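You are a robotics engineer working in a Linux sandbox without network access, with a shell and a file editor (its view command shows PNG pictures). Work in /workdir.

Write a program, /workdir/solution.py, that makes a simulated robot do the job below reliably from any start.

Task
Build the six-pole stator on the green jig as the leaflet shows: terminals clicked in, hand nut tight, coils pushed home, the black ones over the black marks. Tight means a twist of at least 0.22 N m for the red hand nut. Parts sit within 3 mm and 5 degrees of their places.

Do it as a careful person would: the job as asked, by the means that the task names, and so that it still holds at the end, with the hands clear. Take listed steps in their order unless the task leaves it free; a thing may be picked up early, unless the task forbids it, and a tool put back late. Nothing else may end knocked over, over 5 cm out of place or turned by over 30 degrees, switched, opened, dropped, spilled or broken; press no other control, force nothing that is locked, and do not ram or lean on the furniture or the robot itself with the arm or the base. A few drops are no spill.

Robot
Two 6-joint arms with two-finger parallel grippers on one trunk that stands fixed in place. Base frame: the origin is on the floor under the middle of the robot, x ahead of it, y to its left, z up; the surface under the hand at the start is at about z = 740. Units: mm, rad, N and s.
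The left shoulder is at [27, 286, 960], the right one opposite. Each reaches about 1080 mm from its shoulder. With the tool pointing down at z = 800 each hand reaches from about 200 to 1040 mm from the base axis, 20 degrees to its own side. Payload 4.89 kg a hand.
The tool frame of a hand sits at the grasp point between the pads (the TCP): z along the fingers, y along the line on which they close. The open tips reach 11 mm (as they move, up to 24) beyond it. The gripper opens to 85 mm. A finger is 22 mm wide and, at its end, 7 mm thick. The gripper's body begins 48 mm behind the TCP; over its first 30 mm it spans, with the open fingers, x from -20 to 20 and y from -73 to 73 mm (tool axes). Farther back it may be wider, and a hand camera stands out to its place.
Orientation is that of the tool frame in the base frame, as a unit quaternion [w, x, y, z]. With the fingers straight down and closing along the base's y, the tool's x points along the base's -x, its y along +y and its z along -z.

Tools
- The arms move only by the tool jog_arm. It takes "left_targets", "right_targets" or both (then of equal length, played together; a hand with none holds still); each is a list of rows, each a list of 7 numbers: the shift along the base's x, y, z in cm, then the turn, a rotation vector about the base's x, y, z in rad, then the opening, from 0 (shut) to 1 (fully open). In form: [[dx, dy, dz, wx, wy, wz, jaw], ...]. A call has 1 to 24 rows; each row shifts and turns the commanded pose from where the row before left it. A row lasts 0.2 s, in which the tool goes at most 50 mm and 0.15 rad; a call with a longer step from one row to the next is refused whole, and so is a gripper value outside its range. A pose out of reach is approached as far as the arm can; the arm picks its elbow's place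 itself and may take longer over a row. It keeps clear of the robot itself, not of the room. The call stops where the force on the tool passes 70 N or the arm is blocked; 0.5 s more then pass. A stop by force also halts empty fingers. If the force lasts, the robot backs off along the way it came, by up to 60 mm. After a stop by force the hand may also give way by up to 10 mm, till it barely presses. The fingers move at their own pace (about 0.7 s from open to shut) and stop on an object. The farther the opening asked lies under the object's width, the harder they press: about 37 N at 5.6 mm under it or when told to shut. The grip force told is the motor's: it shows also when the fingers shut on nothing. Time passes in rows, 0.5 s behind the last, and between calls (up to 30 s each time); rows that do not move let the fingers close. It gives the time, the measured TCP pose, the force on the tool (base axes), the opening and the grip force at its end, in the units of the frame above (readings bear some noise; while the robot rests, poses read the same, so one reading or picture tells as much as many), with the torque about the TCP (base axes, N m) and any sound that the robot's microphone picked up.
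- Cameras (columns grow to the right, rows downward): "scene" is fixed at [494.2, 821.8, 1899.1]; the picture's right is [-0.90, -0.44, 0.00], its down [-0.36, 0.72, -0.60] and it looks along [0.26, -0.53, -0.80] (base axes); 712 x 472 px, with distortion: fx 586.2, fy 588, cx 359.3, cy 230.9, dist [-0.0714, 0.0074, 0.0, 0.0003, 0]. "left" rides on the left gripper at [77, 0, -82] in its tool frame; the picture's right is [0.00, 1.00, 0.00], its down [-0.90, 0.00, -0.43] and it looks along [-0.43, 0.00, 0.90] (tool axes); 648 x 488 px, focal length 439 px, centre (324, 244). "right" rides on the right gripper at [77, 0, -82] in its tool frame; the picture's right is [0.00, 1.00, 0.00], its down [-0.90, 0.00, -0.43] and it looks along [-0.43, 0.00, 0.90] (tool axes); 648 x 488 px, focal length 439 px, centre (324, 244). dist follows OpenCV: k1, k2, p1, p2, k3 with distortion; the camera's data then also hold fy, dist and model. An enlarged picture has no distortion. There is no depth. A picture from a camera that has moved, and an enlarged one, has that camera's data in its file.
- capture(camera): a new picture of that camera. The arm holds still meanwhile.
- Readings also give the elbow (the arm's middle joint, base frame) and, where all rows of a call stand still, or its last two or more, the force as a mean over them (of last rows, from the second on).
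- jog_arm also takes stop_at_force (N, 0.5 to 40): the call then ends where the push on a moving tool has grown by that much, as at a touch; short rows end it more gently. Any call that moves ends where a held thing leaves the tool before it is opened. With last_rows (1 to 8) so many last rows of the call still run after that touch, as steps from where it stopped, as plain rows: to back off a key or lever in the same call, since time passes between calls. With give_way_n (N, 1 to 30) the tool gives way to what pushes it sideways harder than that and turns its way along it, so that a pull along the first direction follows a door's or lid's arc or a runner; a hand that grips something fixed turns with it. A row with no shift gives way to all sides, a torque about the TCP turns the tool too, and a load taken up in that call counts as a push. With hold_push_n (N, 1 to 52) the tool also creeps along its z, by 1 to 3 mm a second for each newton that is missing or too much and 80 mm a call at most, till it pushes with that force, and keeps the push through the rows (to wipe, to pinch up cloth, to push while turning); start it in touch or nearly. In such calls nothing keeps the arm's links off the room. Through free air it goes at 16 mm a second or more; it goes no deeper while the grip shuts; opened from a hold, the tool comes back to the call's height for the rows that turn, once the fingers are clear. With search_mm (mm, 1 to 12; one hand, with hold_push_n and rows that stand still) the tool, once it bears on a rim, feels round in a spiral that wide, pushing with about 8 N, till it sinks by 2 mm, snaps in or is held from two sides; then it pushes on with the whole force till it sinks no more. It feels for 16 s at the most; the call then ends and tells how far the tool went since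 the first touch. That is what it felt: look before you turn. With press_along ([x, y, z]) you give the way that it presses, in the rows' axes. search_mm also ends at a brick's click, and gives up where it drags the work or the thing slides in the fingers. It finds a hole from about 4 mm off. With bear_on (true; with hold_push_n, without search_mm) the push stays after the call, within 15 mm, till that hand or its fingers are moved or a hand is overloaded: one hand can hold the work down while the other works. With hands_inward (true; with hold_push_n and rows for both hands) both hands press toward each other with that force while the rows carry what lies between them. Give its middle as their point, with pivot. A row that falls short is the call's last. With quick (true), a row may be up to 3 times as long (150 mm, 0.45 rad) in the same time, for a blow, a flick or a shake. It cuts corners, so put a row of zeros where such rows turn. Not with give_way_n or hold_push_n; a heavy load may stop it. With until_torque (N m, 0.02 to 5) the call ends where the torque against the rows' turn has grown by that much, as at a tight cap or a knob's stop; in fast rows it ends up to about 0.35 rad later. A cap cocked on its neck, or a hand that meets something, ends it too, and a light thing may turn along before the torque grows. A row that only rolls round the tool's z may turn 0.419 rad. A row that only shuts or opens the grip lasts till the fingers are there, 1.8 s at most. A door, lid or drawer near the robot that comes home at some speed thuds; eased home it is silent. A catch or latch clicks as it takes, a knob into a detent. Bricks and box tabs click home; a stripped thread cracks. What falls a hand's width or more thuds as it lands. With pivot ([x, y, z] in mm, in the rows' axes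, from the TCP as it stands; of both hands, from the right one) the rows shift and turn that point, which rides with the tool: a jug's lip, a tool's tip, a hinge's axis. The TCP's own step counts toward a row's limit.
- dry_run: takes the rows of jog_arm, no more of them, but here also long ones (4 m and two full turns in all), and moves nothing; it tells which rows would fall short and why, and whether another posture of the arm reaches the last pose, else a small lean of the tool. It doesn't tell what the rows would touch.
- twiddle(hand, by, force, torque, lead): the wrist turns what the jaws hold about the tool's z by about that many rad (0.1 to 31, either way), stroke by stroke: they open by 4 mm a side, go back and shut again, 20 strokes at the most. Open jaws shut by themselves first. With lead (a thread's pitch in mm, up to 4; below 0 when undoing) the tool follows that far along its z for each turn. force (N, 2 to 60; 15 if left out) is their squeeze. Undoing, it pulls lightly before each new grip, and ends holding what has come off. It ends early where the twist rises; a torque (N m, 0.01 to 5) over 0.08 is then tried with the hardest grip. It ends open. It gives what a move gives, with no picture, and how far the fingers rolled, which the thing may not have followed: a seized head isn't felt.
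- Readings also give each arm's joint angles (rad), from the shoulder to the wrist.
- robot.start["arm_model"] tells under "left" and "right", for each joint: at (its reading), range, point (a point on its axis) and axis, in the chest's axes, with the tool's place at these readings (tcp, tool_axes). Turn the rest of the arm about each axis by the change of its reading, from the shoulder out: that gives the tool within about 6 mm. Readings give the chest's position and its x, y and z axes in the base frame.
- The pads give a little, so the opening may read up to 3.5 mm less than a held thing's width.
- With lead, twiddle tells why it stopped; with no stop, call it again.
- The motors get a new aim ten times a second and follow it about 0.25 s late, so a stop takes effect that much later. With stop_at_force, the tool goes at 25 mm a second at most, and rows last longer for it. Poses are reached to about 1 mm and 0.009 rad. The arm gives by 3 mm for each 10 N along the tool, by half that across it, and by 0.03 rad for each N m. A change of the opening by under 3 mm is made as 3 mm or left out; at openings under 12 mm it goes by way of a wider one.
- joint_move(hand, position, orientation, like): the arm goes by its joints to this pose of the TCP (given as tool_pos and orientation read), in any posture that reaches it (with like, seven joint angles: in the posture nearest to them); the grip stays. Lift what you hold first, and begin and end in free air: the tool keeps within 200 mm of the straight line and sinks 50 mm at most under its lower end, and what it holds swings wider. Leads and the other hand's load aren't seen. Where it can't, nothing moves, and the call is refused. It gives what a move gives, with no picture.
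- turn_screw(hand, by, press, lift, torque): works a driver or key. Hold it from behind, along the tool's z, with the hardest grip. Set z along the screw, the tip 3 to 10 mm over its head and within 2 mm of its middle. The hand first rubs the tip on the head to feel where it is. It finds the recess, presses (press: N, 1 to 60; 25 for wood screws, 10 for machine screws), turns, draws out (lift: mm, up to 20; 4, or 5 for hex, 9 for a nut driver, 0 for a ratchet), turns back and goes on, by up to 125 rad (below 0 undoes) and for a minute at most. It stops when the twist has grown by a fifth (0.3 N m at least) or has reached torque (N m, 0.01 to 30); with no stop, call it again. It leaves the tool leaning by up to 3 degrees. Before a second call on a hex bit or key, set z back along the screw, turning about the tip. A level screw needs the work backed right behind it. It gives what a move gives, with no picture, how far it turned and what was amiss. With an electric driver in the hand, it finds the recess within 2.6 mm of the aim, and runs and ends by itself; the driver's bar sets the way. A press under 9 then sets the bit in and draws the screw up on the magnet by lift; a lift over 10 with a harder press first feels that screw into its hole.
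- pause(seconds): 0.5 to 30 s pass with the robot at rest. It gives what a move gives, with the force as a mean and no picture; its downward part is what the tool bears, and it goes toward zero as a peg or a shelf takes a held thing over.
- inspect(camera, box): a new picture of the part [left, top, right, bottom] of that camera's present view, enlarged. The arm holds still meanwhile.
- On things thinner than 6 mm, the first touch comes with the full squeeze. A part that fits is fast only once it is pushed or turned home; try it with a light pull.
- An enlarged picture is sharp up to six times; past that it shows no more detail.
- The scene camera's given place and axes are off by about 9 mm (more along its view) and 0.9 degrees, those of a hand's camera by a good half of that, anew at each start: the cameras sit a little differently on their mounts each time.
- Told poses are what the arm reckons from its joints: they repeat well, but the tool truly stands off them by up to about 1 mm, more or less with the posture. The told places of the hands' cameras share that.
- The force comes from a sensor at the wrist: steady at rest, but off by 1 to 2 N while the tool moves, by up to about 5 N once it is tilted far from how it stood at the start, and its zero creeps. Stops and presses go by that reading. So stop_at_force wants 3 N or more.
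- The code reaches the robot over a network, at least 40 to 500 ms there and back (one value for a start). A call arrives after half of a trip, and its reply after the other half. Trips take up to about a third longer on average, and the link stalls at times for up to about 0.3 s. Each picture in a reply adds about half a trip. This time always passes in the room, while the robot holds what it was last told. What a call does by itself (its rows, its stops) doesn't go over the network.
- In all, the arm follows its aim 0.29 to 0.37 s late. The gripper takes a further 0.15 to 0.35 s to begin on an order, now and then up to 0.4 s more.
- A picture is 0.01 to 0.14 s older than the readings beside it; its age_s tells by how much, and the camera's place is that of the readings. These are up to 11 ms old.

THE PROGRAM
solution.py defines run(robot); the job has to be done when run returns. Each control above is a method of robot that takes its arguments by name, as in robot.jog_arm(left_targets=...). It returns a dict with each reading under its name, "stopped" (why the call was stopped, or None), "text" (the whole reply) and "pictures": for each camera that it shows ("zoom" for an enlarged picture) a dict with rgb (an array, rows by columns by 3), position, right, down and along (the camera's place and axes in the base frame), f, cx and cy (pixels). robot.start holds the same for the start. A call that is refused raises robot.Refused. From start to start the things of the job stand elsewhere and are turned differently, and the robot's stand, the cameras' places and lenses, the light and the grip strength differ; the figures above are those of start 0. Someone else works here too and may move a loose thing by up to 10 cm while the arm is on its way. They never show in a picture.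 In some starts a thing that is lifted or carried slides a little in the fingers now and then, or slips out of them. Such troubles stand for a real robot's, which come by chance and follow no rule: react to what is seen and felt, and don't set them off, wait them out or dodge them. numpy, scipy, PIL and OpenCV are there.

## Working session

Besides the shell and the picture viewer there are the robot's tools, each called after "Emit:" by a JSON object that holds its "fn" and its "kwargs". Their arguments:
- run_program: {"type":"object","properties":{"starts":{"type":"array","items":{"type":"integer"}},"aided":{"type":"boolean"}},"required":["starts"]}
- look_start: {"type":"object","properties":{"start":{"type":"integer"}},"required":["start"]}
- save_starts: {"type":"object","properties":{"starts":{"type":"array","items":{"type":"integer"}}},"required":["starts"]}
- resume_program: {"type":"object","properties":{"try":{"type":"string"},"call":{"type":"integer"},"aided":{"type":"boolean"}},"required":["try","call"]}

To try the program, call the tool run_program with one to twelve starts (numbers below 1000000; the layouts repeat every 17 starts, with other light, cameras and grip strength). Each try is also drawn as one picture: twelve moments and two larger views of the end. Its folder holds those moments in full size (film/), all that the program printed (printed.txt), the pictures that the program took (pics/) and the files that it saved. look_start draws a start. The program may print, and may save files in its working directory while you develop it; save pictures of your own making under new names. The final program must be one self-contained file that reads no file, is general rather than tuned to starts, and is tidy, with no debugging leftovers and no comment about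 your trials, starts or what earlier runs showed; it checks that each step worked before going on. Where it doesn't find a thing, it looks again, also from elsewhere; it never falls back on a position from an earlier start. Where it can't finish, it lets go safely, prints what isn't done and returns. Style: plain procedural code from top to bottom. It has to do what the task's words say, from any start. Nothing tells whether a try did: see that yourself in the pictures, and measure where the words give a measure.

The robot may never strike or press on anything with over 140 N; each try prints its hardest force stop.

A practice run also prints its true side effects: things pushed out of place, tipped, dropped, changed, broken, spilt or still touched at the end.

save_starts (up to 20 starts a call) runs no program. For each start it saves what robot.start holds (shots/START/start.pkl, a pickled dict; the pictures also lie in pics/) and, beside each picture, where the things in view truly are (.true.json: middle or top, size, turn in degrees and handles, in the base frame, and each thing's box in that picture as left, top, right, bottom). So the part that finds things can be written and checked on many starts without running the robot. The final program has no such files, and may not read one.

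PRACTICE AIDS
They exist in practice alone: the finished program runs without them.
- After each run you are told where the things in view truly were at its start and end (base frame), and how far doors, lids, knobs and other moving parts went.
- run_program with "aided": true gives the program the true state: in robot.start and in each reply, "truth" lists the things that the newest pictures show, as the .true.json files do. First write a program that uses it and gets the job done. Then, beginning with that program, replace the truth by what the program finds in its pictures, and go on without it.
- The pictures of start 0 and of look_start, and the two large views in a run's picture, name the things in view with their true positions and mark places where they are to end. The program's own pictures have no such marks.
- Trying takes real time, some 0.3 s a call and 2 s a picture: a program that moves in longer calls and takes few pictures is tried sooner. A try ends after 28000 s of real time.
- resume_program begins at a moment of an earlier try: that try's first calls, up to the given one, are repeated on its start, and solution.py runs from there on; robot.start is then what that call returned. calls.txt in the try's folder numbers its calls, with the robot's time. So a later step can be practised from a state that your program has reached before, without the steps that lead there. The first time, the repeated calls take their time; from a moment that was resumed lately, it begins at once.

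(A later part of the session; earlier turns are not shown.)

Emit:
{"fn": "run_program", "kwargs": {"starts": [7,8,9,10,11,12,13,14], "aided": true}}

```text
start 7: the program ran to its end; ended at 2559 s after 985 calls; force stops 0; side effects: none; picture: runs/017_start7/film.png
truly, at the start (base frame, mm): lamination pack middle [790.0, 385.0, 756.0], turned -78.0 degrees; lamination pack middle [820.0, 530.0, 756.0], turned -110.0 degrees; lamination pack middle [940.0, 445.0, 756.0], turned -82.0 degrees; copper rivet middle [871.0, 336.0, 752.0], turned -57.0 degrees; copper rivet middle [710.0, 184.0, 752.0], turned -105.0 degrees; copper rivet middle [940.0, 45.0, 757.0], turned 33.0 degrees; copper coil middle [967.0, -263.0, 754.0], turned 29.0 degrees; copper coil middle [694.0, 297.0, 754.0], turned 25.0 degrees; black coil middle [972.0, 193.0, 754.0], turned -164.0 degrees; copper coil middle [861.0, 23.0, 754.0], turned -167.0 degrees; copper coil middle [699.0, 60.0, 754.0], turned 89.0 degrees; black coil middle [898.0, -78.0, 754.0], turned -122.0 degrees; terminal plate middle [855.0, -160.0, 757.0], turned -75.0 degrees; clamp collar middle [660.0, -84.0, 750.0], turned 117.0 degrees; brass terminal middle [818.0, 42.0, 744.0], turned -131.0 degrees; brass terminal middle [910.0, 333.0, 744.0], turned -26.0 degrees
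truly, at the end (base frame, mm): lamination pack middle [820.0, 200.0, 787.0], turned -90.0 degrees; lamination pack middle [820.0, 199.0, 782.0], turned -92.0 degrees; lamination pack middle [820.0, 199.0, 791.0], turned -90.0 degrees; copper coil middle [967.0, -263.0, 754.0], turned 29.0 degrees; copper coil middle [694.0, 297.0, 754.0], turned 25.0 degrees; copper coil middle [832.0, 93.0, 755.0], turned -178.0 degrees; copper coil middle [699.0, 60.0, 754.0], turned 89.0 degrees; black coil middle [610.0, -10.0, 755.0], turned 150.0 degrees; terminal plate middle [820.0, 199.0, 797.0], turned -90.0 degrees; clamp collar middle [820.0, 201.0, 810.0], turned 70.0 degrees; brass terminal middle [831.0, 218.0, 804.0], turned -153.0 degrees; brass terminal middle [798.0, 199.0, 804.0], turned 135.0 degrees; red hand nut middle [820.0, 200.0, 830.0], turned -25.0 degrees
Not done: black coil, copper coil, copper coil, copper coil, copper coil

start 8: the program ran to its end; ended at 1793 s after 681 calls; force stops 0; side effects: none; picture: runs/017_start8/film.png
truly, at the start (base frame, mm): lamination pack middle [740.0, 285.0, 756.0], turned -78.0 degrees; lamination pack middle [770.0, 430.0, 756.0], turned -110.0 degrees; lamination pack middle [890.0, 345.0, 756.0], turned -82.0 degrees; copper rivet middle [756.0, -120.0, 752.0], turned 108.0 degrees; copper rivet middle [860.0, 184.0, 752.0], turned -53.0 degrees; copper rivet middle [965.0, 457.0, 752.0], turned -69.0 degrees; copper coil middle [950.0, -261.0, 754.0], turned -46.0 degrees; copper coil middle [901.0, 91.0, 754.0], turned 143.0 degrees; black coil middle [941.0, 9.0, 754.0], turned 10.0 degrees; copper coil middle [846.0, -139.0, 754.0], turned -159.0 degrees; copper coil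 middle [606.0, -117.0, 754.0], turned -54.0 degrees; black coil middle [643.0, -257.0, 754.0], turned 5.0 degrees; terminal plate middle [806.0, -262.0, 757.0], turned -74.0 degrees; clamp collar middle [894.0, -200.0, 750.0], turned 59.0 degrees; brass terminal middle [862.0, 242.0, 744.0], turned -67.0 degrees; brass terminal middle [963.0, -115.0, 744.0], turned 122.0 degrees
truly, at the end (base frame, mm): lamination pack middle [770.0, 100.0, 787.0], turned -90.0 degrees; lamination pack middle [770.0, 100.0, 782.0], turned -89.0 degrees; lamination pack middle [770.0, 100.0, 791.0], turned -90.0 degrees; copper rivet middle [760.0, 82.0, 786.0], turned -27.0 degrees; copper coil middle [950.0, -261.0, 754.0], turned -46.0 degrees; copper coil middle [901.0, 91.0, 754.0], turned 143.0 degrees; black coil middle [941.0, 9.0, 754.0], turned 10.0 degrees; copper coil middle [846.0, -139.0, 754.0], turned -159.0 degrees; copper coil middle [606.0, -117.0, 754.0], turned -54.0 degrees; black coil middle [643.0, -257.0, 754.0], turned 5.0 degrees; terminal plate middle [770.0, 100.0, 797.0], turned -89.0 degrees; clamp collar middle [769.0, 100.0, 810.0], turned 89.0 degrees; brass terminal middle [781.0, 82.0, 804.0], turned 155.0 degrees; brass terminal middle [781.0, 119.0, 804.0], turned -165.0 degrees; brass terminal middle [749.0, 100.0, 804.0], turned 152.0 degrees; red hand nut middle [590.0, 9.0, 750.0], turned 150.0 degrees
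Not done: nut, black coil, black coil, copper coil, copper coil, copper coil, copper coil

start 9: the program ran to its end; ended at 1805 s after 534 calls; force stops 0; side effects: none; picture: runs/017_start9/film.png
truly, at the start (base frame, mm): lamination pack middle [590.0, 335.0, 756.0], turned -78.0 degrees; lamination pack middle [620.0, 480.0, 756.0], turned -110.0 degrees; lamination pack middle [740.0, 395.0, 756.0], turned -82.0 degrees; copper rivet middle [510.0, 201.0, 752.0], turned -119.0 degrees; copper rivet middle [608.0, -80.0, 752.0], turned -144.0 degrees; copper rivet middle [813.0, 14.0, 752.0], turned -175.0 degrees; copper coil middle [507.0, -88.0, 754.0], turned 113.0 degrees; copper coil middle [738.0, -166.0, 754.0], turned -93.0 degrees; black coil middle [799.0, -47.0, 754.0], turned 8.0 degrees; copper coil middle [708.0, 292.0, 754.0], turned -70.0 degrees; copper coil middle [717.0, -326.0, 754.0], turned -105.0 degrees; black coil middle [616.0, 18.0, 754.0], turned 33.0 degrees; terminal plate middle [655.0, -210.0, 757.0], turned -75.0 degrees; clamp collar middle [454.0, -159.0, 750.0], turned 56.0 degrees; brass terminal middle [631.0, -39.0, 744.0], turned 83.0 degrees; brass terminal middle [475.0, 125.0, 744.0], turned -170.0 degrees
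truly, at the end (base frame, mm): lamination pack middle [620.0, 149.0, 791.0], turned -90.0 degrees; lamination pack middle [620.0, 150.0, 782.0], turned -90.0 degrees; lamination pack middle [620.0, 150.0, 787.0], turned -90.0 degrees; copper rivet middle [609.0, 131.0, 786.0], turned -76.0 degrees; copper rivet middle [609.0, 168.0, 786.0], turned -127.0 degrees; copper rivet middle [641.0, 150.0, 786.0], turned 165.0 degrees; copper coil middle [507.0, -88.0, 754.0], turned 113.0 degrees; copper coil middle [738.0, -166.0, 754.0], turned -93.0 degrees; black coil middle [799.0, -47.0, 754.0], turned 8.0 degrees; copper coil middle [708.0, 292.0, 754.0], turned -70.0 degrees; copper coil middle [717.0, -326.0, 754.0], turned -105.0 degrees; black coil middle [616.0, 18.0, 754.0], turned 33.0 degrees; terminal plate middle [620.0, 149.0, 797.0], turned -90.0 degrees; clamp collar middle [454.0, -159.0, 750.0], turned 56.0 degrees; brass terminal middle [630.0, 131.0, 804.0], turned 157.0 degrees; brass terminal middle [630.0, 168.0, 804.0], turned -165.0 degrees
Not done: terminal, collar, nut, black coil, black coil, copper coil, copper coil, copper coil, copper coil

start 10: the program ran to its end; ended at 3008 s after 1041 calls; force stops 0; side effects: none; picture: runs/017_start10/film.png
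truly, at the start (base frame, mm): lamination pack middle [790.0, 335.0, 756.0], turned -78.0 degrees; lamination pack middle [820.0, 480.0, 756.0], turned -110.0 degrees; lamination pack middle [940.0, 395.0, 756.0], turned -82.0 degrees; copper rivet middle [709.0, 279.0, 752.0], turned -64.0 degrees; copper rivet middle [899.0, 167.0, 752.0], turned -108.0 degrees; copper rivet middle [860.0, -107.0, 752.0], turned -22.0 degrees; copper coil middle [859.0, 10.0, 754.0], turned -3.0 degrees; copper coil middle [637.0, 168.0, 754.0], turned -111.0 degrees; black coil middle [942.0, -248.0, 754.0], turned -14.0 degrees; copper coil middle [676.0, 51.0, 754.0], turned 43.0 degrees; copper coil middle [699.0, 128.0, 754.0], turned -70.0 degrees; black coil middle [923.0, 77.0, 754.0], turned -26.0 degrees; terminal plate middle [855.0, -210.0, 757.0], turned -75.0 degrees; clamp collar middle [674.0, -92.0, 750.0], turned -105.0 degrees; brass terminal middle [905.0, 252.0, 744.0], turned -161.0 degrees; brass terminal middle [987.0, 55.0, 744.0], turned 83.0 degrees
truly, at the end (base frame, mm): lamination pack middle [820.0, 149.0, 791.0], turned -90.0 degrees; lamination pack middle [820.0, 149.0, 782.0], turned 90.0 degrees; lamination pack middle [820.0, 149.0, 787.0], turned -90.0 degrees; copper rivet middle [809.0, 168.0, 786.0], turned 162.0 degrees; copper rivet middle [809.0, 131.0, 786.0], turned -14.0 degrees; copper coil middle [852.0, 169.0, 786.0], turned 30.0 degrees; copper coil middle [853.0, 131.0, 786.0], turned 150.0 degrees; black coil middle [819.0, 187.0, 786.0], turned -90.0 degrees; copper coil middle [787.0, 168.0, 786.0], turned -30.0 degrees; copper coil middle [787.0, 130.0, 786.0], turned 30.0 degrees; black coil middle [820.0, 111.0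, 786.0], turned -90.0 degrees; terminal plate middle [819.0, 150.0, 797.0], turned -90.0 degrees; clamp collar middle [820.0, 150.0, 810.0], turned -83.0 degrees; brass terminal middle [798.0, 150.0, 804.0], turned 167.0 degrees; brass terminal middle [830.0, 131.0, 804.0], turned 137.0 degrees; brass terminal middle [830.0, 168.0, 804.0], turned -47.0 degrees
The stator is built.

start 11: the program ran to its end; ended at 1749 s after 659 calls; force stops 0; side effects: none; picture: runs/017_start11/film.png
truly, at the start (base frame, mm): lamination pack middle [690.0, 385.0, 756.0], turned -78.0 degrees; lamination pack middle [720.0, 530.0, 756.0], turned -110.0 degrees; lamination pack middle [840.0, 445.0, 756.0], turned -82.0 degrees; copper rivet middle [604.0, 390.0, 752.0], turned -93.0 degrees; copper rivet middle [915.0, 122.0, 752.0], turned -93.0 degrees; copper rivet middle [917.0, 81.0, 752.0], turned 152.0 degrees; copper coil middle [757.0, 71.0, 754.0], turned -173.0 degrees; copper coil middle [886.0, -86.0, 754.0], turned -47.0 degrees; black coil middle [654.0, 20.0, 754.0], turned -101.0 degrees; copper coil middle [589.0, 200.0, 754.0], turned -120.0 degrees; copper coil middle [803.0, 350.0, 754.0], turned -47.0 degrees; black coil middle [639.0, -104.0, 754.0], turned 90.0 degrees; terminal plate middle [755.0, -160.0, 757.0], turned -75.0 degrees; clamp collar middle [767.0, -82.0, 750.0], turned 91.0 degrees; brass terminal middle [721.0, -36.0, 744.0], turned 30.0 degrees; brass terminal middle [818.0, -94.0, 744.0], turned -173.0 degrees
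truly, at the end (base frame, mm): lamination pack middle [720.0, 200.0, 791.0], turned -90.0 degrees; lamination pack middle [720.0, 199.0, 782.0], turned -90.0 degrees; lamination pack middle [720.0, 200.0, 787.0], turned -90.0 degrees; copper rivet middle [709.0, 218.0, 786.0], turned -134.0 degrees; copper rivet middle [709.0, 181.0, 786.0], turned -4.0 degrees; copper rivet middle [741.0, 200.0, 786.0], turned 55.0 degrees; copper coil middle [687.0, 181.0, 786.0], turned -150.0 degrees; copper coil middle [753.0, 219.0, 786.0], turned -150.0 degrees; black coil middle [720.0, 161.0, 786.0], turned -90.0 degrees; copper coil middle [753.0, 181.0, 786.0], turned 150.0 degrees; copper coil middle [687.0, 218.0, 786.0], turned -30.0 degrees; black coil middle [720.0, 238.0, 786.0], turned 90.0 degrees; terminal plate middle [720.0, 199.0, 797.0], turned 89.0 degrees; clamp collar middle [720.0, 200.0, 810.0], turned 122.0 degrees; brass terminal middle [698.0, 200.0, 804.0], turned 163.0 degrees; brass terminal middle [730.0, 181.0, 804.0], turned -91.0 degrees
The stator is built.

start 12: the program ran to its end; ended at 2494 s after 894 calls; force stops 0; side effects: none; picture: runs/017_start12/film.png
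truly, at the start (base frame, mm): lamination pack middle [740.0, 285.0, 756.0], turned -78.0 degrees; lamination pack middle [770.0, 430.0, 756.0], turned -110.0 degrees; lamination pack middle [890.0, 345.0, 756.0], turned -82.0 degrees; copper rivet middle [870.0, 201.0, 752.0], turned -28.0 degrees; copper rivet middle [852.0, 25.0, 752.0], turned -140.0 degrees; copper rivet middle [625.0, 73.0, 752.0], turned -40.0 degrees; copper coil middle [890.0, -239.0, 754.0], turned -30.0 degrees; copper coil middle [573.0, -21.0, 754.0], turned -65.0 degrees; black coil middle [774.0, -21.0, 754.0], turned -53.0 degrees; copper coil middle [906.0, -315.0, 754.0], turned 19.0 degrees; copper coil middle [827.0, -168.0, 754.0], turned 97.0 degrees; black coil middle [928.0, -174.0, 754.0], turned -94.0 degrees; terminal plate middle [805.0, -260.0, 757.0], turned -75.0 degrees; clamp collar middle [898.0, 38.0, 750.0], turned 51.0 degrees; brass terminal middle [850.0, -56.0, 749.0], turned -86.0 degrees; brass terminal middle [900.0, 104.0, 744.0], turned -83.0 degrees
truly, at the end (base frame, mm): lamination pack middle [770.0, 100.0, 791.0], turned -90.0 degrees; lamination pack middle [770.0, 100.0, 782.0], turned -91.0 degrees; lamination pack middle [770.0, 99.0, 787.0], turned -90.0 degrees; copper rivet middle [759.0, 118.0, 786.0], turned -139.0 degrees; copper rivet middle [759.0, 82.0, 786.0], turned 15.0 degrees; copper coil middle [737.0, 81.0, 786.0], turned 29.0 degrees; black coil middle [771.0, 138.0, 786.0], turned -90.0 degrees; copper coil middle [737.0, 119.0, 786.0], turned 149.0 degrees; copper coil middle [804.0, 118.0, 786.0], turned -150.0 degrees; black coil middle [770.0, 61.0, 786.0], turned -90.0 degrees; terminal plate middle [770.0, 100.0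, 797.0], turned -90.0 degrees; clamp collar middle [769.0, 100.0, 810.0], turned 71.0 degrees; brass terminal middle [780.0, 118.0, 804.0], turned -140.0 degrees; brass terminal middle [748.0, 100.0, 804.0], turned 158.0 degrees; red hand nut middle [770.0, 100.0, 830.0], turned 87.0 degrees
The stator is built.

start 13: the program ran to its end; ended at 1786 s after 667 calls; force stops 0; side effects: none; picture: runs/017_start13/film.png
truly, at the start (base frame, mm): lamination pack middle [640.0, 235.0, 756.0], turned -78.0 degrees; lamination pack middle [670.0, 380.0, 756.0], turned -110.0 degrees; lamination pack middle [790.0, 295.0, 756.0], turned -82.0 degrees; copper rivet middle [914.0, 289.0, 752.0], turned -110.0 degrees; copper rivet middle [471.0, 13.0, 752.0], turned -85.0 degrees; copper rivet middle [615.0, -137.0, 752.0], turned 136.0 degrees; copper coil middle [764.0, 149.0, 754.0], turned 10.0 degrees; copper coil middle [555.0, 28.0, 754.0], turned 101.0 degrees; black coil middle [691.0, -102.0, 754.0], turned -133.0 degrees; copper coil middle [423.0, -217.0, 754.0], turned 151.0 degrees; copper coil middle [471.0, 120.0, 754.0], turned 157.0 degrees; black coil middle [823.0, -224.0, 754.0], turned -137.0 degrees; terminal plate middle [705.0, -310.0, 757.0], turned -75.0 degrees; clamp collar middle [792.0, 57.0, 750.0], turned 36.0 degrees; brass terminal middle [527.0, 68.0, 744.0], turned -172.0 degrees; brass terminal middle [835.0, -319.0, 744.0], turned 178.0 degrees
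truly, at the end (base frame, mm): lamination pack middle [670.0, 50.0, 787.0], turned -90.0 degrees; lamination pack middle [670.0, 50.0, 782.0], turned -90.0 degrees; lamination pack middle [671.0, 50.0, 791.0], turned -90.0 degrees; copper rivet middle [659.0, 68.0, 786.0], turned -86.0 degrees; copper rivet middle [659.0, 32.0, 786.0], turned 113.0 degrees; copper coil middle [637.0, 69.0, 786.0], turned -30.0 degrees; copper coil middle [703.0, 69.0, 786.0], turned -150.0 degrees; black coil middle [670.0, 88.0, 786.0], turned 90.0 degrees; copper coil middle [637.0, 30.0, 786.0], turned -150.0 degrees; copper coil middle [704.0, 31.0, 786.0], turned 150.0 degrees; black coil middle [670.0, 12.0, 786.0], turned -90.0 degrees; terminal plate middle [669.0, 50.0, 797.0], turned -89.0 degrees; clamp collar middle [670.0, 50.0, 810.0], turned 30.0 degrees; brass terminal middle [648.0, 50.0, 804.0], turned 164.0 degrees; red hand nut middle [670.0, 50.0, 830.0], turned -82.0 degrees; magnet cage middle [670.0, -700.0, 753.0], turned -90.0 degrees
The stator is built.

start 14: the program ran to its end; ended at 2955 s after 1047 calls; force stops 1, the hardest at 70 N; side effects: none; picture: runs/017_start14/film.png
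truly, at the start (base frame, mm): lamination pack middle [640.0, 235.0, 756.0], turned -78.0 degrees; lamination pack middle [670.0, 380.0, 756.0], turned -110.0 degrees; lamination pack middle [790.0, 295.0, 756.0], turned -82.0 degrees; copper rivet middle [810.0, 121.0, 757.0], turned -46.0 degrees; copper rivet middle [757.0, 178.0, 752.0], turned -60.0 degrees; copper rivet middle [849.0, -127.0, 752.0], turned 131.0 degrees; copper coil middle [677.0, -227.0, 754.0], turned -140.0 degrees; copper coil middle [615.0, -86.0, 754.0], turned 108.0 degrees; black coil middle [685.0, -106.0, 754.0], turned -159.0 degrees; copper coil middle [545.0, 96.0, 754.0], turned 15.0 degrees; copper coil middle [626.0, -217.0, 754.0], turned 77.0 degrees; black coil middle [595.0, -291.0, 754.0], turned -16.0 degrees; terminal plate middle [705.0, -310.0, 757.0], turned -75.0 degrees; clamp collar middle [574.0, -348.0, 750.0], turned 163.0 degrees; brass terminal middle [604.0, -401.0, 744.0], turned -1.0 degrees; brass terminal middle [635.0, 133.0, 744.0], turned 175.0 degrees
truly, at the end (base frame, mm): lamination pack middle [670.0, 50.0, 791.0], turned -90.0 degrees; lamination pack middle [670.0, 50.0, 782.0], turned -89.0 degrees; lamination pack middle [670.0, 50.0, 787.0], turned 90.0 degrees; copper rivet middle [659.0, 68.0, 786.0], turned -79.0 degrees; copper rivet middle [660.0, 31.0, 786.0], turned -11.0 degrees; copper coil middle [703.0, 70.0, 786.0], turned -149.0 degrees; copper coil middle [704.0, 32.0, 786.0], turned 150.0 degrees; black coil middle [670.0, 12.0, 786.0], turned 90.0 degrees; copper coil middle [637.0, 31.0, 786.0], turned 30.0 degrees; copper coil middle [637.0, 69.0, 786.0], turned 150.0 degrees; black coil middle [670.0, 88.0, 786.0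], turned -89.0 degrees; terminal plate middle [670.0, 50.0, 797.0], turned -89.0 degrees; clamp collar middle [670.0, 50.0, 810.0], turned -160.0 degrees; brass terminal middle [680.0, 69.0, 804.0], turned 167.0 degrees; brass terminal middle [648.0, 50.0, 804.0], turned 160.0 degrees; red hand nut middle [670.0, 50.0, 830.0], turned 153.0 degrees
The stator is built.
```

```bash
cd /workdir; python3 dev/sum.py runs/017_start{7,8,9,14}/ | grep -v "stops so far" | grep -v "build pl/" | cut -c1-170
```

```text
== runs/017_start7/ Not done: black coil, copper coil, copper coil, copper coil, copper coil
 L85 [1:pack] ! dropping pack [-23.  47.  99.]
 L86 [1:pack] #94 jog_arm left pos[797.7, 247.0, 899.1] open 72.7 None heard: thud
 L88 [1:pack] > search pack [796.97 248.   879.04] t=238.4 call=95
 L97 [1:pack] < stray_on_work <pack [786.1 276.8 754.4] up[ 0.22 -0.07  0.97] s1.00 rise-0.64> cpu67
 L211 [3:rivet] < seated_gap (8.53, 0.01) cpu0
 L715 [10:collar] ! dropping collar [-17.  38.  99.]
 L718 [10:collar] > search collar [802.04 238.16 878.86] t=1073.5 call=431
 L727 [10:collar] < stray_on_work <collar [674.2 242.4 750.3] up[-0. -0.  1.] s1.00 rise0.20> cpu18
 L951 [13:black coil] < slide_in False cpu1
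 L1026 [13:black coil] < slide_in False cpu1
 L1095 [13:black coil] < slide_in False cpu1
 L1164 [13:black coil] < slide_in False cpu1
 L1234 [13:black coil] < slide_in False cpu1
 L1298 [13:black coil] < slide_in False cpu1
 L1367 [13:black coil] < slide_in False cpu1
 L1443 [13:black coil] < slide_in False cpu1
 L1507 [13:black coil] < slide_in False cpu1
 L1576 [13:black coil] < slide_in False cpu1
 L1640 [13:black coil] < slide_in False cpu1
 L1720 [13:black coil] < slide_in False cpu1
 L1784 [13:black coil] < slide_in False cpu1
 L1794 [13:black coil] < do_step False cpu65
== runs/017_start8/ Not done: nut, black coil, black coil, copper coil, copper coil, copper coil, copper coil
 L47 [0:pack] #70 jog_arm left pos[769.9, 191.9, 898.8] open 11.3 row 10 left: the held thing left the tool
 L50 [0:pack] < slide_in False cpu0
 L51 [0:pack] > search pack [770.46 193.34 878.98] t=189.7 call=71
 L59 [0:pack] < stray_on_work <pack [768.1 231.7 753.9] up[-0.14 -0.14  0.98] s1.00 rise0.30> cpu64
 L397 [7:terminal] < seated_gap (1.81, 0.01) cpu0
 L500 [8:terminal] < seated_gap (1.93, 0.01) cpu0
 L531 [9:terminal] #369 jog_arm right pos[618.3, 112.9, 898.9] open 0.0 row 12 right: the held thing left the tool
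 L533 [9:terminal] < hand_over False cpu0
 L534 [9:terminal] > search terminal [618.06 119.73 879.97] t=989.1 call=370
 L597 [9:terminal] < seated_gap (1.40, 0.00) cpu0
 L624 [10:collar] #430 jog_arm right pos[798.2, 109.2, 898.8] open 31.7 None right hand out of reach, approached as far as the arm can: row 12 (row 12: joint 3 at
 L645 [10:collar] #446 jog_arm left pos[590.3, 10.0, 803.3] open 0.0 row 7 left: the held thing left the tool
 L648 [10:collar] < pick_up False cpu0
 L649 [10:collar] > search collar [590.87  11.19 783.83] t=1193.5 call=449
 L712 [11:nut] #487 jog_arm left pos[585.9, 12.8, 803.4] open 0.0 row 16 left: the held thing left the tool
 L715 [11:nut] > search nut [586.59  13.96 783.84] t=1289.2 call=488
 L737 [11:nut] < pick_up False cpu0
 L738 [11:nut] > search nut [534.51  43.03 751.56] t=1307.9 call=497
 L1364 [11:nut] < do_step False cpu106
== runs/017_start9/ Not done: terminal, collar, nut, black coil, black coil, copper coil, copper coil, copper coil, copper coil
 L366 [7:terminal] ! dropping terminal [16.  9. 99.]
 L376 [7:terminal] < seated_gap None cpu0
 L383 [7:terminal] < seated_gap None cpu0
 L390 [7:terminal] < seated_gap None cpu0
 L397 [7:terminal] < seated_gap None cpu0
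 L398 [7:terminal] < finish False cpu1
 L399 [7:terminal] > search terminal [634.5  160.47 880.43] t=648.3 call=267
 L409 [7:terminal] < stray_on_work <terminal [656.1 140.9 757.2] up[ 1. -0.  0.] s1.00 rise-0.18> cpu9
 L428 [7:terminal] < best_nudge None cpu40
 L429 [7:terminal] ! plan <terminal [656.1 140.9 757.2] up[ 1. -0.  0.] s1.00 rise-0.18> rel [ 36. -10. -24.] None pl/0280.pkl
 L629 [8:terminal] < seated_gap None cpu0
 L636 [8:terminal] < seated_gap None cpu0
 L643 [8:terminal] < seated_gap None cpu0
 L650 [8:terminal] < seated_gap None cpu0
 L657 [8:terminal] < seated_gap None cpu0
 L658 [8:terminal] < finish False cpu1
 L659 [8:terminal] > search terminal [620.04 151.04 780.79] t=935.0 call=371
 L669 [8:terminal] < stray_on_work <terminal [630.7 170.9 804.7] up[1. 0. 0.] s1.00 rise0.00> cpu20
 L679 [8:terminal] ! plan <terminal [630.7 170.9 804.7] up[1. 0. 0.] s1.00 rise0.00> rel [11. 20. 24.] shift pl/0383.pkl
 L823 [9:terminal] < best_nudge None cpu49
 L824 [9:terminal] ! plan <terminal [656.3 140.9 757.2] up[ 1. -0.  0.] s1.00 rise0.15> rel [ 36. -10. -24.] None pl/0440.pkl
 L849 [9:terminal] < best_nudge None cpu39
 L850 [9:terminal] ! plan <terminal [655.9 140.7 757.2] up[1. 0. 0.] s1.00 rise-0.08> rel [ 36. -10. -24.] None pl/0447.pkl
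 L875 [9:terminal] < best_nudge None cpu45
 L876 [9:terminal] ! plan <terminal [656.1 140.9 757.2] up[1. 0. 0.] s1.00 rise-0.01> rel [ 36. -10. -24.] None pl/0454.pkl
 L901 [9:terminal] < best_nudge None cpu45
 L902 [9:terminal] ! plan <terminal [656.2 140.6 757.2] up[ 1.  0. -0.] s1.00 rise0.06> rel [ 36. -10. -24.] None pl/0461.pkl
 L927 [9:terminal] < best_nudge None cpu45
 L928 [9:terminal] ! plan <terminal [656.  140.7 757.2] up[ 1. -0. -0.] s1.00 rise0.26> rel [ 36. -10. -24.] None pl/0468.pkl
 L953 [9:terminal] < best_nudge None cpu42
 L954 [9:terminal] ! plan <terminal [655.9 140.8 757.2] up[ 1. -0. -0.] s1.00 rise0.02> rel [ 36. -10. -24.] None pl/0475.pkl
 L979 [9:terminal] < best_nudge None cpu34
 L980 [9:terminal] ! plan <terminal [656.1 140.7 757.2] up[ 1. -0. -0.] s1.00 rise0.15> rel [ 36. -10. -24.] None pl/0482.pkl
 L1005 [9:terminal] < best_nudge None cpu38
 L1006 [9:terminal] ! plan <terminal [656.1 140.8 757.2] up[ 1. -0.  0.] s1.00 rise0.02> rel [ 36. -10. -24.] None pl/0489.pkl
 L1031 [9:terminal] < best_nudge None cpu36
 L1032 [9:terminal] ! plan <terminal [656.1 140.7 757.2] up[ 1.  0. -0.] s1.00 rise0.10> rel [ 36. -10. -24.] None pl/0496.pkl
 L1057 [9:terminal] < best_nudge None cpu35
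 L1058 [9:terminal] ! plan <terminal [655.9 140.7 757.2] up[ 1.  0. -0.] s1.00 rise-0.06> rel [ 36. -10. -24.] None pl/0503.pkl
 L1083 [9:terminal] < best_nudge None cpu34
 L1084 [9:terminal] ! plan <terminal [656.  140.7 757.2] up[ 1. -0. -0.] s1.00 rise0.00> rel [ 36. -10. -24.] None pl/0510.pkl
 L1109 [9:terminal] < best_nudge None cpu33
 L1110 [9:terminal] ! plan <terminal [655.9 140.8 757.2] up[1. 0. 0.] s1.00 rise0.29> rel [ 36. -10. -24.] None pl/0517.pkl
 L1135 [9:terminal] < best_nudge None cpu31
 L1136 [9:terminal] ! plan <terminal [656.1 140.8 757.2] up[1. 0. 0.] s1.00 rise-0.03> rel [ 36. -10. -24.] None pl/0524.pkl
 L1161 [9:terminal] < best_nudge None cpu31
 L1162 [9:terminal] ! plan <terminal [656.  140.9 757.2] up[ 1. -0.  0.] s1.00 rise0.11> rel [ 36. -10. -24.] None pl/0531.pkl
 L1163 [9:terminal] < do_step False cpu743
== runs/017_start14/ The stator is built.
 L86 [1:pack] ! dropping pack [ -5. -11.  99.]
 L96 [1:pack] < seated_gap None cpu0
 L103 [1:pack] < seated_gap None cpu0
 L111 [1:pack] < seated_gap None cpu0
 L118 [1:pack] < seated_gap None cpu0
 L119 [1:pack] < finish False cpu1
 L120 [1:pack] > search pack [666.06  37.95 879.42] t=267.1 call=108
 L128 [1:pack] < stray_on_work <pack [616.  -56.3 750.6] up[-0.14 -0.05  0.99] s1.00 rise0.48> cpu66
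 L135 [1:pack] #124 jog_arm left pos[616.8, -60.1, 775.0] open 0.0 row 1 left: the held thing left the tool
 L138 [1:pack] < pick_up False cpu0
 L139 [1:pack] > search pack [617.71 -57.37 755.54] t=343.7 call=127
 L148 [1:pack] < stray_on_work <pack [610.2 -51.2 751.1] up[-0.15 -0.04  0.99] s1.00 rise0.01> cpu64
 L155 [1:pack] #143 jog_arm left pos[610.4, -55.2, 775.6] open 0.0 row 1 left: the force on the tool passed its limit at 70 N (the readings are from after th
 L158 [1:pack] < pick_up False cpu0
 L159 [1:pack] > search pack [611.08 -52.58 755.96] t=416.6 call=145
 L174 [1:pack] < stray_on_work <pack [572.9 -38.6 751. ] up[-0.14  0.08  0.99] s1.00 rise-0.26> cpu57
 L430 [6:plate] ! dropping plate [11.  0. 99.]
 L442 [6:plate] < seated_gap None cpu0
 L451 [6:plate] < seated_gap None cpu0
 L460 [6:plate] < seated_gap None cpu0
 L469 [6:plate] < seated_gap None cpu0
 L470 [6:plate] < finish False cpu2
 L471 [6:plate] > search plate [682.76  49.77 879.43] t=801.0 call=301
 L481 [6:plate] < examine None cpu6
 L485 [6:plate] < examine None cpu4
 L489 [6:plate] < examine None cpu4
 L490 [6:plate] < stray_on_work None cpu50
 L499 [6:plate] < search None cpu61
 L500 [6:plate] > search plate t=918.5 call=338
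 L533 [6:plate] < best_nudge {} cpu6
 L534 [6:plate] ! plan <plate [852.7  69.5 751.2] up[-0.27 -0.03  0.96] s1.00 rise0.45> rel [182.  20. -30.] nudge pl/0350.pkl
 L535 [6:plate] > nudge <plate [852.7  69.5 751.2] up[-0.27 -0.03  0.96] s1.00 rise0.45> {} t=943.6 call=350
 L541 [6:plate] > search plate [841.88 110.09 751.23] t=973.9 call=354
 L564 [6:plate] #371 jog_arm left pos[836.4, 93.6, 890.1] open 55.3 None left hand out of reach, approached as far as the arm can: row 3 (row 3: joint 3 at it
 L566 [6:plate] < slide_in False cpu0
 L683 [7:terminal] ! dropping terminal [-16. -34.  99.]
 L694 [7:terminal] < seated_gap None cpu0
 L703 [7:terminal] < seated_gap None cpu0
 L712 [7:terminal] < seated_gap None cpu0
 L721 [7:terminal] < seated_gap None cpu0
 L722 [7:terminal] < finish False cpu1
 L723 [7:terminal] > search terminal [653.16  16.14 880.9 ] t=1177.5 call=440
 L739 [7:terminal] < stray_on_work <terminal [669.1   2.1 757.3] up[ 1.  0. -0.] s1.00 rise-0.38> cpu18
 L749 [7:terminal] ! plan <terminal [669.1   2.1 757.3] up[ 1.  0. -0.] s1.00 rise-0.38> rel [ -2. -47. -24.] shift pl/0453.pkl
 L757 [7:terminal] < pick_up False cpu0
 L758 [7:terminal] > search terminal [666.72   0.71 766.58] t=1252.6 call=460
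 L772 [7:terminal] < examine None cpu5
 L773 [7:terminal] < stray_on_work None cpu13
 L804 [7:terminal] < best_nudge {} cpu42
 L805 [7:terminal] ! plan <terminal [669.3   9.5 757.3] up[ 1.  0. -0.] s1.00 rise0.09> rel [ -2. -40. -24.] nudge pl/0485.pkl
 L806 [7:terminal] > nudge <terminal [669.3   9.5 757.3] up[ 1.  0. -0.] s1.00 rise0.09> {} t=1324.2 call=485
 L808 [7:terminal] #487 jog_arm left pos[676.9, 8.2, 911.8] open 85.0 None left hand out of reach, approached as far as the arm can: row 24 (row 24: joint 3 at 
 L811 [7:terminal] > search terminal [645.25   9.46 757.26] t=1366.2 call=488
 L828 [7:terminal] < stray_on_work <terminal [669.5   9.5 757.3] up[ 1. -0. -0.] s1.00 rise-0.17> cpu11
 L847 [7:terminal] < best_nudge {} cpu38
 L848 [7:terminal] ! plan <terminal [669.5   9.5 757.3] up[ 1. -0. -0.] s1.00 rise-0.17> rel [ -2. -40. -24.] nudge pl/0501.pkl
 L849 [7:terminal] > nudge <terminal [669.5   9.5 757.3] up[ 1. -0. -0.] s1.00 rise-0.17> {} t=1404.6 call=501
 L856 [7:terminal] > search terminal [693.46   9.51 757.26] t=1456.4 call=506
 L858 [7:terminal] #507 jog_arm left pos[672.9, -8.3, 856.6] open 85.0 None left hand out of reach, approached as far as the arm can: row 1 (row 1: joint 3 at it
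 L859 [7:terminal] #508 jog_arm left pos[671.6, -7.0, 856.8] open 85.0 None left hand out of reach, approached as far as the arm can: row 1 (row 1: joint 3 at it
 L860 [7:terminal] #509 jog_arm left pos[670.1, -5.9, 890.4] open 85.0 None left hand out of reach, approached as far as the arm can: row 2 (row 2: joint 3 at it
 L869 [7:terminal] < examine None cpu2
 L873 [7:terminal] < examine None cpu2
 L877 [7:terminal] < examine None cpu2
 L878 [7:terminal] < stray_on_work None cpu12
 L905 [7:terminal] < best_nudge {} cpu18
 L906 [7:terminal] ! plan <terminal [685.2   9.2 757.3] up[ 1.  0. -0.] s1.00 rise-0.02> rel [ 14. -40. -24.] nudge pl/0537.pkl
 L907 [7:terminal] > nudge <terminal [685.2   9.2 757.3] up[ 1.  0. -0.] s1.00 rise-0.02> {} t=1520.8 call=537
 L913 [7:terminal] > search terminal [648.79 -11.78 757.26] t=1568.6 call=541
 L929 [7:terminal] < stray_on_work <terminal [650.2  -0.8 757.3] up[1. 0. 0.] s1.00 rise-0.10> cpu20
 L939 [7:terminal] ! plan <terminal [650.2  -0.8 757.3] up[1. 0. 0.] s1.00 rise-0.10> rel [-21. -50. -24.] shift pl/0554.pkl
 L942 [7:terminal] #556 jog_arm left pos[642.1, -36.9, 901.3] open 22.0 None left hand out of reach, approached as far as the arm can: row 15 (row 15: joint 3 at 
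 L943 [7:terminal] < pick_up False cpu0
 L944 [7:terminal] > search terminal [650.24  -0.8  757.26] t=1634.7 call=556
 L960 [7:terminal] < stray_on_work <terminal [650.2  -0.9 757.3] up[ 1.  0. -0.] s1.00 rise-0.31> cpu17
 L970 [7:terminal] ! plan <terminal [650.2  -0.9 757.3] up[ 1.  0. -0.] s1.00 rise-0.31> rel [-21. -50. -24.] shift pl/0569.pkl
 L979 [7:terminal] #576 jog_arm left pos[629.8, -56.2, 899.2] open 8.8 None left hand out of reach, approached as far as the arm can: row 6 (row 6: joint 3 at it
 L982 [7:terminal] #577 jog_arm left pos[621.2, -58.4, 899.2] open 8.8 None left hand out of reach, approached as far as the arm can: row 3 (row 3: joint 3 at it
 L985 [7:terminal] #578 jog_arm left pos[604.7, -64.2, 899.8] open 8.8 None left hand out of reach, approached as far as the arm can: row 4 (row 4: joint 3 at it
 L988 [7:terminal] #579 jog_arm right pos[504.1, -10.1, 900.9] open 85.0 None right hand out of reach, approached as far as the arm can: row 13 (row 13: the arm wo
 L989 [7:terminal] #580 jog_arm right pos[504.8, -10.0, 900.9] open 85.0 None right hand out of reach, approached as far as the arm can: row 2 (row 2: the arm woul
 L990 [7:terminal] #581 jog_arm right pos[504.8, -10.0, 900.9] open 85.0 None right hand out of reach, approached as far as the arm can: row 1 (row 1: the arm woul
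 L991 [7:terminal] < examine None cpu0
 L993 [7:terminal] #582 jog_arm right pos[504.6, -10.2, 910.2] open 85.0 None right hand out of reach, approached as far as the arm can: row 1 (row 1: the arm woul
 L994 [7:terminal] #583 jog_arm right pos[504.6, -10.2, 910.4] open 85.0 None right hand out of reach, approached as far as the arm can: row 1 (row 1: the arm woul
 L995 [7:terminal] #584 jog_arm right pos[504.6, -10.2, 910.3] open 85.0 None right hand out of reach, approached as far as the arm can: row 1 (row 1: the arm woul
 L996 [7:terminal] < examine None cpu0
 L997 [7:terminal] > search terminal t=1720.3 call=584
 L998 [7:terminal] #585 jog_arm right pos[504.6, -10.2, 910.3] open 85.0 None right hand out of reach, approached as far as the arm can: row 1 (row 1: the arm woul
 L1000 [7:terminal] #587 jog_arm right pos[504.6, -10.2, 910.3] open 85.0 None right hand out of reach, approached as far as the arm can: row 1 (row 1: the arm woul
 L1001 [7:terminal] #588 jog_arm right pos[504.4, -9.1, 910.0] open 85.0 None right hand out of reach, approached as far as the arm can: row 1 (row 1: the arm woul
 L1002 [7:terminal] #589 jog_arm right pos[504.4, -9.2, 910.1] open 85.0 None right hand out of reach, approached as far as the arm can: row 1 (row 1: the arm woul
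 L1003 [7:terminal] < examine None cpu0
 L1005 [7:terminal] #590 jog_arm right pos[504.3, -9.1, 911.1] open 85.0 None right hand out of reach, approached as far as the arm can: row 1 (row 1: the arm woul
 L1006 [7:terminal] #591 jog_arm right pos[504.3, -9.1, 911.0] open 85.0 None right hand out of reach, approached as far as the arm can: row 1 (row 1: the arm woul
 L1007 [7:terminal] #592 jog_arm right pos[504.3, -9.1, 911.1] open 85.0 None right hand out of reach, approached as far as the arm can: row 1 (row 1: the arm woul
 L1008 [7:terminal] < examine None cpu0
 L1009 [7:terminal] #593 jog_arm right pos[504.3, -9.1, 911.0] open 85.0 None right hand out of reach, approached as far as the arm can: row 1 (row 1: the arm woul
 L1010 [7:terminal] #595 jog_arm right pos[504.3, -9.1, 911.0] open 85.0 None right hand out of reach, approached as far as the arm can: row 1 (row 1: the arm woul
 L1012 [7:terminal] #597 jog_arm right pos[504.3, -9.1, 911.0] open 85.0 None right hand out of reach, approached as far as the arm can: row 1 (row 1: the arm woul
 L1013 [7:terminal] #598 jog_arm right pos[504.3, -9.1, 911.0] open 85.0 None right hand out of reach, approached as far as the arm can: row 1 (row 1: the arm woul
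 L1014 [7:terminal] #599 jog_arm right pos[504.3, -9.1, 911.0] open 85.0 None right hand out of reach, approached as far as the arm can: row 1 (row 1: the arm woul
 L1015 [7:terminal] < stray_on_work None cpu0
 L1016 [7:terminal] #600 jog_arm right pos[504.3, -9.1, 911.0] open 85.0 None right hand out of reach, approached as far as the arm can: row 1 (row 1: the arm woul
 L1033 [7:terminal] < examine None cpu5
 L1054 [7:terminal] ! plan <terminal [577.5  12.  745.3] up[ 1. -0. -0.] s1.00 rise0.15> rel [-94. -37. -36.] shift pl/0617.pkl
 L1194 [8:terminal] ! plan <terminal [636.2 132.5 745.3] up[ 1. -0.  0.] s1.00 rise0.02> rel [-35.  83. -36.] shift pl/0672.pkl
 L1363 [9:terminal] ! dropping terminal [-22.   6.  99.]
 L1374 [9:terminal] < seated_gap None cpu0
 L1383 [9:terminal] < seated_gap None cpu0
 L1392 [9:terminal] < seated_gap None cpu0
 L1401 [9:terminal] < seated_gap None cpu0
 L1402 [9:terminal] < finish False cpu1
 L1403 [9:terminal] > search terminal [648.48  53.82 880.58] t=2102.5 call=758
 L1418 [9:terminal] < stray_on_work <terminal [649.1  54.  809.5] up[0.02 0.   1.  ] s1.00 rise0.00> cpu15
 L1554 [11:nut] ! dropping nut [16. 18. 99.]
 L1557 [11:nut] > search nut [687.32  67.13 878.92] t=2276.3 call=830
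 L1572 [11:nut] < stray_on_work <nut [754.5 145.6 751.4] up[-0. -0.  1.] s1.00 rise-0.18> cpu24
```

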